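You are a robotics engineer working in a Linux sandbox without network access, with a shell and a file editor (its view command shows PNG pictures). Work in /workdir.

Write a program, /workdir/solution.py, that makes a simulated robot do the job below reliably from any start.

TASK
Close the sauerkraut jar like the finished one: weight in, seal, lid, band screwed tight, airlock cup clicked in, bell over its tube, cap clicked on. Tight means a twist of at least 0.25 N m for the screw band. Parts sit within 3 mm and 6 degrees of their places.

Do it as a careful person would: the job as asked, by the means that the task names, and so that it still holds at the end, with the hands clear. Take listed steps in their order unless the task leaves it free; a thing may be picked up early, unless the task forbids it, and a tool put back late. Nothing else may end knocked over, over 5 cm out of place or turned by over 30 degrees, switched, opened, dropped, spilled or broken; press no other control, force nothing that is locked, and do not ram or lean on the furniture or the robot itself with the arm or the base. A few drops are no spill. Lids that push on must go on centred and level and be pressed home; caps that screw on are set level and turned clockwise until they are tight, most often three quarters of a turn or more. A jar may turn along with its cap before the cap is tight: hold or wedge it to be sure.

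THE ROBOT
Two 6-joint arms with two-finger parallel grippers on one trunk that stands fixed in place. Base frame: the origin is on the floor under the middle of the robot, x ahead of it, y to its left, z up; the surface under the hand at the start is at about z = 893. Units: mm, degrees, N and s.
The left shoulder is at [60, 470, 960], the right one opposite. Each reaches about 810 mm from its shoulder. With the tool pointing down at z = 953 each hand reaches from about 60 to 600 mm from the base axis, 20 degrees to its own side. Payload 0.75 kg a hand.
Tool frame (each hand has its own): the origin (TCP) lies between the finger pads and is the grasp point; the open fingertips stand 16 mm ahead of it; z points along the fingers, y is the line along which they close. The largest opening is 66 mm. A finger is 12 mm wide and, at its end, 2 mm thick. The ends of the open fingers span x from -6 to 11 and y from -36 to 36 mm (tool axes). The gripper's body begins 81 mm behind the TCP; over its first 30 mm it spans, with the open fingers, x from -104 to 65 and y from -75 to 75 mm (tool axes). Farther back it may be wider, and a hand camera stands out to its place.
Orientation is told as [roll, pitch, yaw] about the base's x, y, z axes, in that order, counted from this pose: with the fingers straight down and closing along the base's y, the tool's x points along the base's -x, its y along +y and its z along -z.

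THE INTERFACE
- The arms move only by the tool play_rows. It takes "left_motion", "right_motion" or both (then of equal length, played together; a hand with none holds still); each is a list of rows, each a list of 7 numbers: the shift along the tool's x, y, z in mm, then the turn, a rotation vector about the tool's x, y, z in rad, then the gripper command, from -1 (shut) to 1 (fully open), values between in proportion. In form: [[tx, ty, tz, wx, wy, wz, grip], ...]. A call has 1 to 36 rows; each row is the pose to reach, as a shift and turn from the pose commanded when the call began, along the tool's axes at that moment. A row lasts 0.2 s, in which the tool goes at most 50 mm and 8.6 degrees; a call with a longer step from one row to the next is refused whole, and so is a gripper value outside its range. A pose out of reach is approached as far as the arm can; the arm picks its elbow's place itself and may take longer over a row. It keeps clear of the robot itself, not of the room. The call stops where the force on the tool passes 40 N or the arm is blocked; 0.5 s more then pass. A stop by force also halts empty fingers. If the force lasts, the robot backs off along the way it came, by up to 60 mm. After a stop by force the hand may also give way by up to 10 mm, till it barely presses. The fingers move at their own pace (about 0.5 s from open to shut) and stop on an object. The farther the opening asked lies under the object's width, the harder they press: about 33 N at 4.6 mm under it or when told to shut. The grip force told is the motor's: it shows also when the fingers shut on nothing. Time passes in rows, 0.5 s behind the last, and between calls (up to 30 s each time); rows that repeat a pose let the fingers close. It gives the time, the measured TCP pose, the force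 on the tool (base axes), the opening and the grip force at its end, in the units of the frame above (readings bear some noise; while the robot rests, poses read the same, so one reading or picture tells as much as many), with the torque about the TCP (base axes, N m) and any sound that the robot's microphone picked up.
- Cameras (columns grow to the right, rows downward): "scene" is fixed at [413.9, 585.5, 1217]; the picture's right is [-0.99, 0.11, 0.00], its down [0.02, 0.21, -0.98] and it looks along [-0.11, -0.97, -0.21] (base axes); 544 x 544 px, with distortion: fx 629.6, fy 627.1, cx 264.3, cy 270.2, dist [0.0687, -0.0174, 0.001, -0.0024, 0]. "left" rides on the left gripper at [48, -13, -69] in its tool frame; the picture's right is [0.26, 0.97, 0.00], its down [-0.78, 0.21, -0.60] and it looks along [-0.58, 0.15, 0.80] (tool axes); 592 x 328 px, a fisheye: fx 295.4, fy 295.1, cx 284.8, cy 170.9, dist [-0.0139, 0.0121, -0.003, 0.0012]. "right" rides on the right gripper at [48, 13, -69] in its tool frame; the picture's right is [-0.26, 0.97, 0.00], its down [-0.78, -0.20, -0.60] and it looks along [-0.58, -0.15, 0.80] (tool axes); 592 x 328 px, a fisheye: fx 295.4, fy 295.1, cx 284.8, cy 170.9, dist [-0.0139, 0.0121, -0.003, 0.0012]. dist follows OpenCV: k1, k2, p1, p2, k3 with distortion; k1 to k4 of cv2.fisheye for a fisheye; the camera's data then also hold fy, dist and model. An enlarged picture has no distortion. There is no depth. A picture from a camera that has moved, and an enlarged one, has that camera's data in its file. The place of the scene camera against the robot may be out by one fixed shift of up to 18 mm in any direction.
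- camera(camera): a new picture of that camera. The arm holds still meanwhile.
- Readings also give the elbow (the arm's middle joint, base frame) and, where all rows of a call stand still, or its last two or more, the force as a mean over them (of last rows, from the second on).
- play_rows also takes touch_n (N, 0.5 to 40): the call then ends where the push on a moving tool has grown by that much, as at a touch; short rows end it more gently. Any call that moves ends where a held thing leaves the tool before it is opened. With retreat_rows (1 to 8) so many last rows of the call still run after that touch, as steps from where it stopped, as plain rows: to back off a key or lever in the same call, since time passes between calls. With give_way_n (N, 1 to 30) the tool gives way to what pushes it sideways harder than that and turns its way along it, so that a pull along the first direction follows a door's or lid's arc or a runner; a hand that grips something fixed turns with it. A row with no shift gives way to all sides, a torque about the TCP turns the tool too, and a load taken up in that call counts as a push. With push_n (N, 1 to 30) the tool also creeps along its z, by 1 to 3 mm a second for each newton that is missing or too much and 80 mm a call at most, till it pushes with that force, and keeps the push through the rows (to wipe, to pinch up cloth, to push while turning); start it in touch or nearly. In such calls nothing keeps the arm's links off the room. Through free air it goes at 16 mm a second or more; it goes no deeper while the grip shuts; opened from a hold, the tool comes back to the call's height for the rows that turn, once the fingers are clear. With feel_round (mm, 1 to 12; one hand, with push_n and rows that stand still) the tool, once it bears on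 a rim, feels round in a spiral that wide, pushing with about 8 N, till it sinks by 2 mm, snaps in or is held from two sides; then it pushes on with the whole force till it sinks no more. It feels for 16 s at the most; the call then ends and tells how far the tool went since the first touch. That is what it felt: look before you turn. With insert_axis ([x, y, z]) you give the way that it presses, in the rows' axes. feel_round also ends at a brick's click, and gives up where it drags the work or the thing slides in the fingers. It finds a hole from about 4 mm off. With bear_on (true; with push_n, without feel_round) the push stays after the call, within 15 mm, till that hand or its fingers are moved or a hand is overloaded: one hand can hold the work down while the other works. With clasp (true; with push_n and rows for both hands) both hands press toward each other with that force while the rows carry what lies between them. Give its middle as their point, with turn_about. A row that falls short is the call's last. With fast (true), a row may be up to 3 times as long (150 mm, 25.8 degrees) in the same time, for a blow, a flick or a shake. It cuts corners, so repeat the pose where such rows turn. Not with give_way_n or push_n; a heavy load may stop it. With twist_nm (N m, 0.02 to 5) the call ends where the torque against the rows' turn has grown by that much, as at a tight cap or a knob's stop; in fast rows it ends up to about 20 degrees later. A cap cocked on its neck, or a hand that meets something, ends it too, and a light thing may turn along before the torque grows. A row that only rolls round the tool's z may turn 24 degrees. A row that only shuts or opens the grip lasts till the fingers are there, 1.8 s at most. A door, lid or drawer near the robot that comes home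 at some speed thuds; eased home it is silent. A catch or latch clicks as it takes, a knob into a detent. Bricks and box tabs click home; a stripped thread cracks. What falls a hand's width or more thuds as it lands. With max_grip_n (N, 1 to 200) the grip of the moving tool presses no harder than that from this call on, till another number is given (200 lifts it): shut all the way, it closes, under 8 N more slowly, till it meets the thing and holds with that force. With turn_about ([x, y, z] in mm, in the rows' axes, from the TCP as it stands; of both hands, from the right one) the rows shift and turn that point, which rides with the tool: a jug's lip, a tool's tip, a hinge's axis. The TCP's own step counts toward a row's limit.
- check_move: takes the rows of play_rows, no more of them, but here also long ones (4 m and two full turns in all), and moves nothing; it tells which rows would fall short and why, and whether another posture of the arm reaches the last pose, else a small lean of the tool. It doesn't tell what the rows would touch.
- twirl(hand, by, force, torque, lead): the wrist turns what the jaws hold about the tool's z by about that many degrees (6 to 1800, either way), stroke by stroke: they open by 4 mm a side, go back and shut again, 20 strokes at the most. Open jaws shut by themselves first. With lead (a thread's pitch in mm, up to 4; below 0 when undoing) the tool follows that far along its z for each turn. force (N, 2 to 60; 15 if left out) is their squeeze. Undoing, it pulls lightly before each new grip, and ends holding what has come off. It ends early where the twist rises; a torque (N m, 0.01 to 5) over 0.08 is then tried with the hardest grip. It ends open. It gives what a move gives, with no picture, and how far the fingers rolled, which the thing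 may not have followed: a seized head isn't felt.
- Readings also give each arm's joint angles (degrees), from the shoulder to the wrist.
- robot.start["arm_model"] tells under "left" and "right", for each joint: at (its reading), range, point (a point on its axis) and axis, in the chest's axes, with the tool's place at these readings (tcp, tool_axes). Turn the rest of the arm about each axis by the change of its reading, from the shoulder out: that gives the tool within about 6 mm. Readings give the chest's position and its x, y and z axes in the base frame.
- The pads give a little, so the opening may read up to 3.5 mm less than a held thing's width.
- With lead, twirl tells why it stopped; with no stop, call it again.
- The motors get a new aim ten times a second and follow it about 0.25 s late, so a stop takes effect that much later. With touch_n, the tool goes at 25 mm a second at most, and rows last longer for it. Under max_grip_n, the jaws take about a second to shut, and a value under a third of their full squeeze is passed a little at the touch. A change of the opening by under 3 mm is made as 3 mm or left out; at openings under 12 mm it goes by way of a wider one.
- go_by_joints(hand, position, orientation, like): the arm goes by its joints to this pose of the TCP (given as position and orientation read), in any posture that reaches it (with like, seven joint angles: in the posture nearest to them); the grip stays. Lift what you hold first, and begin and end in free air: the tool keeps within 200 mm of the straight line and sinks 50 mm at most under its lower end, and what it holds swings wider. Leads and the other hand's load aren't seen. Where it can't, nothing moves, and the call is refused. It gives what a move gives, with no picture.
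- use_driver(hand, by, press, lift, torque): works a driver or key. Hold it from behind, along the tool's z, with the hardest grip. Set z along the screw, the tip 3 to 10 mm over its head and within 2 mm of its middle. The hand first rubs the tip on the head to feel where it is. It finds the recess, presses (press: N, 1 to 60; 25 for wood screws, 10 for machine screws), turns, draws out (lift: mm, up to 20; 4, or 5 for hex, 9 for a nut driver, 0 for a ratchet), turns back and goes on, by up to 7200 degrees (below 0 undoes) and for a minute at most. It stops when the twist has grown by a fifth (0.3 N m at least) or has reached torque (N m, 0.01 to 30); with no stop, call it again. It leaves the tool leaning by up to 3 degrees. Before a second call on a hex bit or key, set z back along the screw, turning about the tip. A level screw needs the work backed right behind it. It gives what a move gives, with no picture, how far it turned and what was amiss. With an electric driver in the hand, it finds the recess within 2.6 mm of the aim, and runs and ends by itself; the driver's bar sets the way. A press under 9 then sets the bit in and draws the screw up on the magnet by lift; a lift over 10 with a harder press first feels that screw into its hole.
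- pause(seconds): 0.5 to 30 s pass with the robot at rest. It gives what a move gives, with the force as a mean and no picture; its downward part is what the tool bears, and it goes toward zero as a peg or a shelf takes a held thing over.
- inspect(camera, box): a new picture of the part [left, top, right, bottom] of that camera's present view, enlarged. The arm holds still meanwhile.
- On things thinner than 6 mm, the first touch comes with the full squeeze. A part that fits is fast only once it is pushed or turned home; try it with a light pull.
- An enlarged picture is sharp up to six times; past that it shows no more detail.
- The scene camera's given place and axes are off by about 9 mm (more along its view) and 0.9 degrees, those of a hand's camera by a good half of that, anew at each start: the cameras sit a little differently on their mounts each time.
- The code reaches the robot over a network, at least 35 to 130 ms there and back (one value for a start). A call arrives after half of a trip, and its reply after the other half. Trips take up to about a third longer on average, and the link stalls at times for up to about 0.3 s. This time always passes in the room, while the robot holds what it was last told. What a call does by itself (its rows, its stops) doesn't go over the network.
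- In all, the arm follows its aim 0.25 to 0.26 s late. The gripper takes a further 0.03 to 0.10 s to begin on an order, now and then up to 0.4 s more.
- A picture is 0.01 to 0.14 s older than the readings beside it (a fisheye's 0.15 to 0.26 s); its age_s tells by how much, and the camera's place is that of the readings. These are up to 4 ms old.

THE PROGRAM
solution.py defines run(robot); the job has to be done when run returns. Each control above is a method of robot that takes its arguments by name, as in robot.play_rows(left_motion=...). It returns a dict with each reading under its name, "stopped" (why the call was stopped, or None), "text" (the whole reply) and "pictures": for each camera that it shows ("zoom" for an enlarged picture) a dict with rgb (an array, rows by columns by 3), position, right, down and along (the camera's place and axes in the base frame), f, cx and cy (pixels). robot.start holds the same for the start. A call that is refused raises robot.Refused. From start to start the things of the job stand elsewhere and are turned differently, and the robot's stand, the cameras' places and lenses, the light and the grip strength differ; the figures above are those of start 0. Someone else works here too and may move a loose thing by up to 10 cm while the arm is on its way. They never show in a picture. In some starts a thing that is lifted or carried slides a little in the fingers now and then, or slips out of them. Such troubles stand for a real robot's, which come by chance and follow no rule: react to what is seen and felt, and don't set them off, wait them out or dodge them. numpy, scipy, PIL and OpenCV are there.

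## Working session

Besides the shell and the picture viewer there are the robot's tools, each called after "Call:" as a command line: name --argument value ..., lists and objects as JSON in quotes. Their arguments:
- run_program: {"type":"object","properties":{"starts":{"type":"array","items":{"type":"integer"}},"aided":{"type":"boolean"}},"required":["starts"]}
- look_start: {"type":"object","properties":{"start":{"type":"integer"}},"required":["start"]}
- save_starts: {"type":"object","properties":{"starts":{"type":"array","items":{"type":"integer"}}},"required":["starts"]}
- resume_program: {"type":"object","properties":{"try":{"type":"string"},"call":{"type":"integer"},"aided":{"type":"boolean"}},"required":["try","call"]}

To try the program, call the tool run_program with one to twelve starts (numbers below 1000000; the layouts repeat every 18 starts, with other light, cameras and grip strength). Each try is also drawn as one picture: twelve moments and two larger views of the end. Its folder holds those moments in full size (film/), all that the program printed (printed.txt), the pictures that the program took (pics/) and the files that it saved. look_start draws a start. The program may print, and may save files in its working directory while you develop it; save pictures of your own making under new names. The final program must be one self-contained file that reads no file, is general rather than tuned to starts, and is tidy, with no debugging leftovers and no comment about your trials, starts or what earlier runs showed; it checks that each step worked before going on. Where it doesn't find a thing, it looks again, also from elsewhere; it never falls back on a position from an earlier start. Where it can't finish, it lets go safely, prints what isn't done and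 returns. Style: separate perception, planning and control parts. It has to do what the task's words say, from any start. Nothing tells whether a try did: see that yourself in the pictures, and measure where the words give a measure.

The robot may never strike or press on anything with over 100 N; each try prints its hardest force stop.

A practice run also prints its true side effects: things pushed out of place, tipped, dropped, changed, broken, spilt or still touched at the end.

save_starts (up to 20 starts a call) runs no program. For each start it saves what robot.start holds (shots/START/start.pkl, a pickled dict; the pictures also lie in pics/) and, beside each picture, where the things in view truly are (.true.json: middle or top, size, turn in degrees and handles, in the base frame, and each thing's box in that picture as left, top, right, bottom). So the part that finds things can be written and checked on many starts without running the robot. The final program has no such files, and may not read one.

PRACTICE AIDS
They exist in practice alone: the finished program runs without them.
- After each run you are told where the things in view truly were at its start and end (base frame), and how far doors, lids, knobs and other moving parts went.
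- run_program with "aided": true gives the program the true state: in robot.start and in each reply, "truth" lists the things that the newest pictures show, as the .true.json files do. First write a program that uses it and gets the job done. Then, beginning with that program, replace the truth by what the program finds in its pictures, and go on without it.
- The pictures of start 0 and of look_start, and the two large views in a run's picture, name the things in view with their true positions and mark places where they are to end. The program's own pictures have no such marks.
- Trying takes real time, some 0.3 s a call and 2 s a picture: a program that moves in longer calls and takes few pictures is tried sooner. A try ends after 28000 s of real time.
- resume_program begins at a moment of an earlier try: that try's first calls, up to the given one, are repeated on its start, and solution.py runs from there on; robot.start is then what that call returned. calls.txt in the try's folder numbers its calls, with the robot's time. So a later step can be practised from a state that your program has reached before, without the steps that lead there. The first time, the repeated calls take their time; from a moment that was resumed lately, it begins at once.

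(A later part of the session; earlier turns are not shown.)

```bash
cd /workdir; ls; wc -l src/*; grep PRINT runs/044*/out.txt | head -80
```

```text
build.py
dev.sh
dg.py
dimfit.py
dims.json
ed.py
err.pkl
fits.pkl
g.py
lg.py
lib
lineup.py
mont.py
pics
runs
shots
slides.py
solution.py
src
src_ctx3
src_ctx5
src_ctx6
src_ctx7
start0
t.py
t2.py
t_blob.py
t_cand.py
t_cup.py
t_dim.py
t_find.py
t_map.py
t_plan.py
tab.py
timing.py
tt.py
v
   313 src/a_geometry.py
    93 src/b_models.py
   698 src/c_perception.py
   513 src/d_planning.py
   196 src/e_control.py
   540 src/f_task.py
  2353 total
runs/044_start30/out.txt:[294] PRINT band screwed tight: the fingers did not get down round the band
runs/044_start33/out.txt:[260] PRINT band screwed tight: the fingers did not get hold of the jar
runs/044_start33/out.txt:[315] PRINT band screwed tight: the fingers did not get hold of the band
runs/044_start33/out.txt:[325] PRINT band screwed tight: the fingers did not get hold of the jar
runs/044_start34/out.txt:[379] PRINT cup clicked in: the cup did not click
runs/044_start40/out.txt:[140] PRINT weight in: the weight does not lie in its place
runs/044_start40/out.txt:[190] PRINT weight in: the weight is nowhere to be seen
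runs/044_start40/out.txt:[235] PRINT weight in: the weight is nowhere to be seen
runs/044_start40/out.txt:[280] PRINT weight in: the weight is nowhere to be seen
runs/044_start40/out.txt:[325] PRINT weight in: the weight is nowhere to be seen
runs/044_start40/out.txt:[370] PRINT weight in: the weight is nowhere to be seen
runs/044_start40/out.txt:[415] PRINT weight in: the weight is nowhere to be seen
runs/044_start40/out.txt:[460] PRINT weight in: the weight is nowhere to be seen
runs/044_start43/out.txt:[304] PRINT band screwed tight: the jar is not where it was
runs/044_start43/out.txt:[352] PRINT band screwed tight: the jar is nowhere to be seen
runs/044_start43/out.txt:[399] PRINT band screwed tight: the jar is nowhere to be seen
runs/044_start43/out.txt:[446] PRINT band screwed tight: the jar is nowhere to be seen
runs/044_start43/out.txt:[493] PRINT band screwed tight: the jar is nowhere to be seen
runs/044_start43/out.txt:[540] PRINT band screwed tight: the jar is nowhere to be seen
runs/044_start43/out.txt:[587] PRINT band screwed tight: the jar is nowhere to be seen
runs/044_start43/out.txt:[634] PRINT band screwed tight: the jar is nowhere to be seen
runs/044_start78/out.txt:[228] PRINT band screwed tight: the fingers did not get hold of the band
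runs/044_start78/out.txt:[249] PRINT band screwed tight: the fingers did not get hold of the band
runs/044_start78/out.txt:[253] PRINT band screwed tight: the band has been moved
```

```bash
cd /workdir; cat src/f_task.py
```

```text
# ================================================================ the job

def trace(*words):
    pass


def show(view, fit, others, label):
    pass


class Hands:
    """The two arms at work on the scene: finding, taking and moving things."""
    TABLE = 893.0

    def __init__(self, robot):
        self.link = Link(robot)
        self.arms = [Arm(self.link, hand) for hand in ("left", "right")]
        self.scene = Scene([arm.camera for arm in self.arms], self.TABLE)
        self.space, self.bodies = Space(self.scene), self.scene.bodies
        self.last_seen = {}

    # ------------------------------------------------------------ getting about

    def check_move(self, arm, stopped):
        """Deal with a move that ended early."""
        if stopped and arm.load:
            arm.grip(arm.opening)
            self.check_grip(arm)
        if stopped:
            raise Trouble("the %s arm was %s" % (arm.hand, stopped))

    def check_grip(self, arm):
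        """If the load is gone from the fingers, it has to be looked for under them, on the jar or on the table."""
        if arm.width < 0.5 * arm.grasp.hold.width:
            fallen, arm.load = arm.load.carried(arm.pose), None
            self.lose(arm.held, fallen)
            if "jar" in self.bodies and np.hypot(*(fallen.base - self.bodies["jar"].base)[:2]) < 40:
                self.scene.add_to_jar(arm.held, RESTS[arm.held])
            arm.grip(FULL_OPENING, max_grip_n=200)
            raise Trouble("the %s slipped out of the fingers" % arm.held)

    def travel(self, arm, goal):
        route = plan_route(self.space, arm.kinematics, arm.angles, arm.kinematics.solve(goal)[0], arm.width, arm.load)
        if route is None:
            raise Trouble("there is no free way for the %s arm" % arm.hand)
        for part in (route[:3], route[min(3, len(route) - 1):]) if arm.adrift else (route,):
            self.check_move(arm, arm.follow(part, free=True))

    def slide(self, arm, *goals, speed):
        self.check_move(arm, arm.slide(*goals, speed=speed))

    def park(self, arm):
        home = Pose(arm.kinematics.shoulder + (170, -70 * arm.side, 200), tool_axes(-20 * arm.side, 0))
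        if arm.pose.gap(home)[0] > 30:
            self.travel(arm, home)

    def take_over(self, arm):
        """Clear the other arm out of this one's way."""
        for other in self.arms:
            if other is not arm:
                self.park(other)

    # ------------------------------------------------------------ finding things

    def survey(self):
        """Find all things, get to know the arms' errors on them, and map the rest of the table."""
        views = [view for arm in self.arms for view in self.tour(arm, measuring=True)]
        views = [view.camera.locate(view) for view in views]
        self.scene.edges = find_table_edges(views, Space.CELLS, self.scene.table)
        for name in PATCHES:
            if name not in self.bodies and not self.examine(name, views) and name in (*SEATS, "jar"):
                self.search(name)
        self.space.set_map(map_table(views, Space.CELLS, Space.HEIGHTS, self.scene.table, list(self.bodies.values())))

    def tour(self, arm, measuring=False):
        """Wide views of the table from above."""
        self.take_over(arm)
        views = []
        for pose in survey_poses(arm):
            self.travel(arm, pose)
            views.append(arm.look_round())
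            if measuring:
                self.calibrate_mount(arm, views[-1])
                for name in PATCHES:
                    if name != "cup":
                        self.sight(arm, name, [view.camera.locate(view) for view in views])
        return views

    def calibrate_mount(self, arm, view):
        """Find where the camera sits from the fingertips, if they stand out against what is behind them."""
        behind = view.read(view.likeness("table"), view.tool.apply([[(3, y, 26) for y in range(-20, 21, 5)]]))
        if arm.camera.mount_support < 0.8 and behind.mean() > 0.5:
            shots = []
            for opening in (18.0, 42.0, FULL_OPENING):
                arm.grip(opening)
                tips = np.concatenate(both_fingers(box_points((-16, 16), (0, 14), (8, 16)), opening))
                shots.append((arm.look(arm.pose.apply(tips)), arm.width))
            mount, support = fit_mount(shots, arm.camera.nominal)
            trace("mount", arm.hand, mount.p - arm.camera.nominal.p, support)
            if support > max(0.45, arm.camera.mount_support):
                arm.camera.fitted, arm.camera.mount_support = mount, support

    def sight(self, arm, name, views):
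        """Measure a standing thing that the last of these wide views shows."""
        scene, leeway = self.scene, self.scene.leeway(arm.camera)
        guesses = [self.bodies[name]] if name in self.bodies else [
            Body(SHAPES[name], (*place[:2], scene.table)) for place in scene.candidates(views, name, Space.CELLS)[:2]]
        for guess in guesses:
            if scene.in_sight(views[-1], name, guess) and (name not in ("stand", "finished jar") or name not in self.bodies):
                view = arm.look_at(guess, leeway)
                fit = scene.measure(view, name, guess, leeway + 5)
                trace("sight", arm.hand, name, fit.base, fit.support, fit.score, fit.seen, scene.on_table(view, fit))
                if scene.on_table(view, fit):
                    scene.record(name, view, fit)
                    return

    def examine(self, name, views):
        """Look closely at the places where these wide views suggest a thing; True once it is found."""
        for place in self.scene.candidates(views, name, Space.CELLS)[:4]:
            for arm, pose in plan_overlooks(self.space, self.arms, place)[:2]:
                self.take_over(arm)
                self.travel(arm, pose)
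                view = arm.look_at(Body(self.scene.shapes[name], (*place[:2], self.scene.table)), 35)
                fit = self.scene.identify(view, name, place)
                trace("examine", arm.hand, name, place, fit.base, fit.axis, fit.support, fit.score, fit.seen)
                if self.scene.on_table(view, fit):
                    self.scene.record(name, view, fit)
                    return True
        return False

    def lose(self, name, body):
        self.scene.forget(name)
        self.last_seen[name] = body.middle()

    def search(self, name):
        """Make sure that a thing's place is known: look round where it was last, then over the whole table."""
        if name in self.bodies:
            return
        if name in self.last_seen:
            views = []
            for arm, pose in plan_overlooks(self.space, self.arms, np.r_[self.last_seen[name][:2], self.scene.table + 20])[:2]:
                self.take_over(arm)
                self.travel(arm, pose)
                views.append(arm.look_round())
            if self.examine(name, views):
                return
        if not self.examine(name, [view for arm in self.arms for view in self.tour(arm)]):
            raise Trouble("the %s is nowhere to be seen" % name)

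    def aim(self, arm, name, spread=3.0, before=None):
        """Where a thing lies as this arm sees it now; before is where it saw it from near by."""
        known = self.bodies[name]
        guess = (before or known).upper_part()
        for margin in (spread, 30):
            view = arm.look_at(guess, margin)
            fit = self.scene.measure(view, name, guess, margin)
            trace("aim", name, fit.pivot() - guess.pivot(), "tilt", angle_between(fit.axis, guess.axis),
                  "sup", fit.support, fit.score, fit.seen, np.sqrt(np.diag(fit.cov)[:3]))
            if fit.good(0.45 if margin < 30 else 0.55) and abs(fit.pivot()[2] - guess.pivot()[2]) < 8:
                self.scene.record(name, view, fit)
                if np.linalg.norm(self.bodies[name].pivot() - known.pivot()) > 15:
                    raise Trouble("the %s has been moved" % name)
                return self.scene.local(before or self.bodies[name], view, fit)
        view = arm.look_round()
        trace("presence", name, presence(view, known, self.scene.hiders(view, name, known)))
        if presence(view, known, self.scene.hiders(view, name, known)) < 0.45:
            self.lose(name, known)
            raise Trouble("the %s is not where it was" % name)
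        return before or known

    def check_load(self, arm, trust=0.0):
        """Measure how the part sits in the fingers; True if it has shifted there."""
        self.check_grip(arm)
        view = arm.look_at(arm.load.carried(arm.pose), 8)
        guess, fit = arm.load.carried(view.tool), find_load(view, trust)
        trace("load", arm.held, view.tool.R.T @ (fit.middle() - guess.middle()), "turned", angle_between(fit.axis, guess.axis),
              "sup", fit.support, fit.score, fit.seen, "w", arm.width)
        if fit.good():
            arm.load = fit.carried(view.tool.inverse())
        return fit.good() and apart(fit, guess)

    # ------------------------------------------------------------ taking and putting down

    def pick(self, name, grasp):
        arm, hold = grasp.arm, grasp.hold
        self.take_over(arm)
        arm.grip(FULL_OPENING, max_grip_n=200)
        self.travel(arm, stand_off(grasp.pose(self.bodies[name])))
        body = self.aim(arm, name, 8)
        arm.opening = max(hold.opening, CLOSE_OPENING)
        self.slide(arm, stand_off(grasp.pose(body), CLOSE_OFF), speed=12)
        body = self.aim(arm, name)
        pose = grasp.pose(body)
        arm.grip(hold.opening)
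        arm.settle(stand_off(pose, CLOSE_OFF), tolerance=1.0)
        self.slide(arm, pose, speed=5)
        miss = arm.settle(pose)
        arm.grip(0, max_grip_n=hold.squeeze)
        trace("grip", miss, arm.width, arm.reading("finger_force"))
        if miss > 6.5 or not hold.width - 5.5 < arm.width < hold.width + 3:
            self.let_go(arm, hold.opening)
            raise Trouble("the fingers did not get hold of the %s" % name)
        arm.load, arm.held, arm.grasp = body.carried(arm.pose.inverse()), name, grasp
        self.scene.forget(name)
        self.slide(arm, lifted(arm.kinematics, arm.pose, 35 if self.scene.perched(body) else 20), speed=8)
        self.check_load(arm, trust=0.5)

    def let_go(self, arm, opening, rise=0.0):
        """Open the fingers a little, rise by some millimetres, draw back, and open them fully."""
        pose, arm.load = arm.pose.shifted(rise * UP), None
        arm.grip(min(opening, FULL_OPENING))
        if rise and arm.width < arm.opening - 2:
            arm.grip(arm.opening)
        if rise and arm.width < arm.opening - 2:
            trace("wedged", arm.width, arm.opening)
            arm.grip(arm.width - 3)
        self.slide(arm, pose, stand_off(pose), speed=8)
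        arm.grip(FULL_OPENING, max_grip_n=200)

    def put_down(self, arm, pose):
        """Lay the load on the table, with the tool near this pose."""
        self.travel(arm, plan_rest(self.space, arm, pose).shifted(20 * UP))
        self.check_load(arm)
        rest = plan_rest(self.space, arm, pose)
        self.slide(arm, rest, speed=5)
        arm.settle(rest, arm.load.middle(), tolerance=1.0, tries=2)
        self.bodies[arm.held] = at_rest(arm.load.carried(rest), self.scene.table)
        self.let_go(arm, arm.grasp.hold.opening)

    def set_aside(self, arm):
        """Put the load, if there is one, down at a free place."""
        if arm.load:
            landings = plan_landings(self.space, arm.held, arm.grasp)
            self.put_down(arm, landings[0][2] if landings else arm.grasp.pose(arm.grasp.body))


class Job(Hands):
    """The steps of closing the jar."""
    TRIES = 8
    TIGHT, PITCH = 0.35, 3.5
    RELEASE = 8.0

    def __init__(self, robot):
        super().__init__(robot)
        self.snaps, self.misses, self.screwed = {}, collections.defaultdict(list), 0.0

    def steps(self):
        return [("survey of the table", self.survey), ("weight in", self.put_on, "weight"),
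                ("seal on", self.push_in, "seal"), ("lid on", self.push_in, "lid"),
                ("band screwed tight", self.screw_on), ("cup clicked in", self.click_on, "cup"),
                ("bell over the tube", self.put_on, "bell"), ("cap clicked on", self.click_on, "cap")]

    def work(self):
        """Do the steps in turn; returns the names of those that are not done."""
        undone = itertools.dropwhile(lambda step: self.persist(*step), self.steps())
        return [title for title, *_ in undone]

    def persist(self, title, step, *arguments):
        """Try a step till it works; a picture or a plan that makes no sense counts as a failed try."""
        for _ in range(self.TRIES):
            try:
                step(*arguments)
                return True
            except (Trouble, ArithmeticError, LookupError, ValueError, cv2.error) as trouble:
                trace("caught", trouble)
                print("%s: %s" % (title, trouble))
        return False

    def clear_away(self):
        """Put down whatever is held and take both hands out of the way."""
        for arm in sorted(self.arms, key=lambda arm: arm.load is None):
            self.persist("putting down", self.set_aside, arm)
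            self.persist("parking", self.park, arm)

    # ------------------------------------------------------------ setting parts on

    def put_on(self, name):
        """Set a part on the jar, unless it is there already, and see that it lies in its place."""
        self.search("jar")
        sights = self.sights_of_jar()
        if name not in self.scene.fitted:
            arm = self.fetch(name)
            self.snaps[name] = self.link.snaps
            sights = itertools.chain([(arm, self.set_on(arm, name))], sights)
        self.check_seat(name, sights)

    def push_in(self, name):
        """Set a snug part on, and push it down if it has not dropped into its seat by itself."""
        self.put_on(name)
        if self.scene.fitted[name] > SEATS[name] + 1.5:
            self.check_seat(name, itertools.chain([self.press(name, 20)], self.sights_of_jar()))
        if self.scene.fitted[name] > SEATS[name] + 2.5:
            raise Trouble("the %s does not go down" % name)

    def click_on(self, name):
        """Set a part on and press it, harder and harder till it snaps home."""
        if name not in self.scene.fitted or self.link.snaps == self.snaps.setdefault(name, self.link.snaps):
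            self.put_on(name)
        if self.link.snaps == self.snaps[name]:
            self.press(name, 36)
        if self.link.snaps == self.snaps[name]:
            raise Trouble("the %s did not click" % name)
        self.scene.add_to_jar(name, SEATS[name])

    def fetch(self, name):
        """Get a part into a hand that can set it on the jar; an awkwardly placed one is shifted first."""
        for arm in self.arms:
            if arm.load and arm.held == name and arm.grasp.hold not in SHIFTING_HOLDS.get(name, ()):
                return arm
            self.set_aside(arm)
        self.search(name)
        grasps = plan_grasps(self.space, self.arms, name, True)
        if not grasps or grasps[0][0] > 32:
            for cost, grasp, pose in plan_stagings(self.space, self.arms, name)[:1]:
                trace("staging", name, cost, grasps[:1] and grasps[0][0], grasp.arm.hand, angle_between(pose.R[:, 2], -UP), pose.p)
                if not grasps or cost + 6 < grasps[0][0]:
                    self.pick(name, grasp)
                    self.put_down(grasp.arm, pose)
                    self.aim(grasp.arm, name, 8)
                    grasps = plan_grasps(self.space, self.arms, name, True)
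        if not grasps:
            self.space.margin = max(self.space.margin - 1.5, -2)
            self.lose(name, self.bodies[name])
            raise Trouble("there is no way to take the %s" % name)
        grasp, self.space.margin = grasps[0][1], Space.MARGIN
        trace("grasp", name, grasps[0][0], grasp.arm.hand, angle_between(grasp.relative.R[:, 2], -UP))
        self.pick(name, grasp)
        return grasp.arm

    def set_on(self, arm, name):
        """Lower the held part onto the jar and let it go there; returns the jar as the arm saw it last."""
        settings = plan_settings(self.space, arm.kinematics, arm.load, arm.pose.R, arm.width)
        if not settings:
            self.set_aside(arm)
            raise Trouble("the %s can't be brought to the jar in this grip" % name)
        axes = settings[0][1]
        self.take_over(arm)
        self.travel(arm, plan_lookout(self.space, arm, axes))
        jar = self.aim(arm, "jar", 8)
        self.travel(arm, load_pose(arm.load, axes, jar.point(jar.height + 20)))
        self.check_load(arm)
        self.slide(arm, load_pose(arm.load, axes, jar.point(jar.height + 8)), speed=6)
        jar = self.aim(arm, "jar", before=jar)
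        height, way = self.line_up(arm, axes, jar)
        self.slide(arm, *way, speed=3)
        arm.settle(way[-1], arm.load.base, tolerance=0.9 if name == "bell" else 1.5, tries=3, height=0.6)
        self.check_load(arm)
        held = arm.load.carried(arm.pose)
        offset = held.base - jar.point(height)
        trace("lowered", name, height, offset, held.tilt())
        if offset[2] > 3.5 or np.hypot(*offset[:2]) > (2.5 if name == "bell" else 5) or held.tilt() > 7:
            self.misses[name, arm.hand].append(offset)
            self.slide(arm, arm.pose.shifted((jar.point(jar.height + 28) - held.base)[2] * UP), speed=6)
            raise Trouble("the %s did not go straight down" % name)
        if height <= RESTS[name] + 1:
            self.slide(arm, arm.pose.shifted((jar.point(RESTS[name] - 2.5) - held.base)[2] * UP), speed=2)
        elif offset[2] < -2:
            self.slide(arm, arm.pose.shifted(-offset[2] * UP), speed=2)
        self.scene.add_to_jar(name, RESTS[name])
        self.let_go(arm, arm.width + self.RELEASE, rise=12)
        return jar

    def line_up(self, arm, axes, jar):
        """Bring the load to the start of its way onto the jar; returns the height where that ends, and its poses."""
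        for _ in range(4):
            height = release_height(jar, arm.load, axes, arm.width + self.RELEASE, RESTS[arm.held])
            entry = plan_entry(self.space, arm, axes, jar, height, self.misses[arm.held, arm.hand])
            if not entry:
                break
            first, *way = entry
            self.slide(arm, first, speed=4)
            arm.settle(first, arm.load.base, tolerance=0.5, height=1.0 if len(way) > 1 else 0.3)
            trace("lined up", arm.held, arm.pose.apply(arm.load.base) - first.apply(arm.load.base))
            if not self.check_load(arm):
                return height, way
        self.slide(arm, arm.pose.shifted(20 * UP), speed=6)
        raise Trouble("the %s has shifted in the fingers" % arm.held)

    def sights_of_jar(self):
        """Go to places that overlook the jar's top; at each, yield the arm and the jar as that sees it."""
        jar = self.bodies["jar"]
        for arm, pose in plan_overlooks(self.space, self.arms, jar.point(jar.height - 10))[:2]:
            self.take_over(arm)
            self.travel(arm, pose)
            yield arm, self.aim(arm, "jar", 8)

    def check_seat(self, name, sights):
        """See that a part lies in its place on the jar. If no sight shows that, it counts as a loose thing again."""
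        scene, best = self.scene, Fit(SHAPES[name], self.bodies["jar"].base)
        for arm, jar in sights:
            fit = scene.find_on_jar(arm.look_at(Body(SHAPES[name], jar.point(scene.fitted[name] + 2)), 10), name, jar)
            trace("seat", name, fit.base - jar.point(SEATS[name]), fit.tilt(), fit.support, fit.score, fit.seen)
            if seated(name, fit, jar):
                if name in SNUG:
                    scene.add_to_jar(name, max((fit.base - jar.base)[2], SEATS[name]))
                return
            best = max(best, fit, key=lambda entry: entry.score)
        scene.take_from_jar(name)
        if best.good(0.55):
            self.bodies[name] = Body(SHAPES[name], best.base, best.axis)
        else:
            self.lose(name, self.bodies["jar"])
        raise Trouble("the %s does not lie in its place" % name)

    # ------------------------------------------------------------ screwing

    def screw_on(self):
        """Set the band on. Then one hand holds the jar by its neck while the other turns the band."""
        if self.screwed < 90:
            self.put_on("band")
        self.search("jar")
        plans = plan_screwing(self.space, self.arms)
        if not plans:
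            raise Trouble("there is no place to screw the band on")
        _, turner, holder, there, (axes, axes_there, height) = plans[0]
        trace("screwing", plans[0][0], turner.hand, there.base - self.bodies["jar"].base, angle_between(axes[:, 2], -UP), height)
        self.take_over(holder)
        self.travel(holder, stand_off(holding_pose(self.bodies["jar"], axes)))
        jar = self.aim(holder, "jar", 8)
        try:
            self.take_neck(holder, holding_pose(jar, axes))
            if height:
                self.carry_jar(holder, jar, holding_pose(there, axes_there), height)
            tool = holder.pose
            with self.space.supposing(holder=cylinder(tool.p, 110, 90, 300, -tool.R[:, 2])):
                self.travel(turner, turning_pose(turner.kinematics, self.bodies["jar"], RESTS["band"] + 35))
            self.turn_band(turner)
        finally:
            self.let_go(holder, FULL_OPENING)
        self.scene.add_to_jar("band", SEATS["band"])

    def take_neck(self, arm, pose):
        self.slide(arm, pose, speed=8)
        arm.settle(pose, PAD, tolerance=1.0)
        arm.grip(0, max_grip_n=NECK_HOLD.squeeze)
        trace("neck", arm.width, arm.reading("finger_force"))
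        if abs(arm.width - NECK_HOLD.width + 1) > 3.5:
            raise Trouble("the fingers did not get hold of the jar")

    def carry_jar(self, arm, jar, goal, height):
        """Carry the held jar low over the table, let it stand by itself, and take it again."""
        start = arm.pose
        carried = jar.carried(start.inverse())
        self.lose("jar", jar)
        first, last = carry_poses(start, goal, height)
        self.slide(arm, first, speed=6)
        arm.settle(first, PAD, tolerance=2.0)
        self.slide(arm, last, speed=12)
        self.slide(arm, goal, speed=4)
        arm.settle(goal, PAD, tolerance=1.0)
        self.bodies["jar"] = Body(jar.shapes, (*carried.carried(arm.pose).base[:2], self.scene.table))
        arm.grip(FULL_OPENING)
        self.take_neck(arm, holding_pose(self.bodies["jar"], goal.R))

    def turn_band(self, arm):
        """From above the band: take it and turn it, stroke by stroke, till it is tight."""
        jar = self.aim(arm, "jar", 10)
        self.slide(arm, turning_pose(arm.kinematics, jar, RESTS["band"] + 22), speed=8)
        jar = self.aim(arm, "jar")
        pose, axis = turning_pose(arm.kinematics, jar, RESTS["band"]), np.array([0, 0, 16.0])
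        arm.settle(pose.shifted(20 * UP), axis, tolerance=0.5)
        try:
            self.slide(arm, pose, speed=5)
            if arm.settle(pose, axis) > 4:
                raise Trouble("the fingers did not get down round the band")
            self.tighten(arm)
        finally:
            arm.grip(FULL_OPENING, max_grip_n=200)
            arm.slide(arm.pose.shifted(35 * UP), speed=8)
            self.park(arm)

    def tighten(self, arm):
        """Turn till the twist holds against a second, slow try."""
        stroke, resisted, limit = 0.0, False, self.screwed + 1100
        arm.grip(0, max_grip_n=30)
        while self.screwed < limit:
            if stroke > 2 * ROLL_LIMIT - 24:
                arm.grip(FULL_OPENING, max_grip_n=200)
                arm.roll(-stroke, 20)
                arm.grip(0, max_grip_n=30)
                stroke = 0.0
            if abs(arm.width - STANDING_HOLDS["band"].width + 1.5) > 3:
                raise Trouble("the fingers did not get hold of the band")
            before = arm.angles[5]
            stopped = arm.roll(*((24, 2) if resisted else (min(2 * ROLL_LIMIT - stroke, 160), 6)), self.PITCH, twist_nm=self.TIGHT)
            gained = (before - arm.angles[5]) * arm.side
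            self.screwed, stroke = self.screwed + gained, stroke + gained
            trace("turned", self.screwed, gained, stopped, arm.width, arm.reading("wrist_torque"), arm.pose.p)
            if stopped and resisted and gained < 10:
                break
            resisted = bool(stopped)
        if self.screwed < 200:
            arm.roll(-stroke - 10, 6, self.PITCH)
        if not 200 <= self.screwed < limit:
            self.screwed = 0.0
            raise Trouble("the band does not follow its thread")

    # ------------------------------------------------------------ pressing

    def press(self, name, limit):
        """Press on a part with the fingertips, with up to this force (N), or till it snaps.

        Returns the arm and the jar as that saw it."""
        plans = plan_pressing(self.space, self.arms)
        if not plans:
            raise Trouble("there is no way to press on the %s" % name)
        (_, arm, axes), jar, (height, opening) = plans[0], self.bodies["jar"], PRESSES[name]
        trace("pressing", arm.hand, angle_between(axes[:, 2], -UP))
        tip, snaps = lowest_tip(axes), self.link.snaps
        self.take_over(arm)
        self.travel(arm, pressing_pose(axes, jar.point(jar.height + 22)))
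        jar = self.aim(arm, "jar", 8)
        self.slide(arm, pressing_pose(axes, jar.point(jar.height + 5)), speed=8)
        jar = self.aim(arm, "jar", before=jar)
        over, touch = (pressing_pose(axes, jar.point(z)) for z in (jar.height + 5, self.scene.fitted[name] + height))
        arm.grip(opening, max_grip_n=200)
        arm.settle(over, tip, tolerance=0.5)
        self.slide(arm, touch, speed=3)
        arm.settle(touch, tip, tolerance=1.0, tries=2)
        rest, stopped = arm.command, None
        for force in range(4, limit + 1, 4):
            stopped = arm.bear(rest, -force * UP, tip)
            drift = arm.pose.apply(tip) - touch.apply(tip)
            trace("press", name, force, drift, arm.reading("contact_force"), stopped)
            if stopped or self.link.snaps > snaps or np.hypot(*drift[:2]) > 8:
                break
        if not stopped:
            arm.bear(rest, 0 * UP, tip)
        self.slide(arm, over.shifted(18 * UP), speed=6)
        arm.grip(FULL_OPENING)
        return arm, jar


def run(robot):
    job = Job(robot)
    undone = job.work()
    job.clear_away()
    print("Not done: " + ", ".join(undone) if undone else "The jar is closed.")
```

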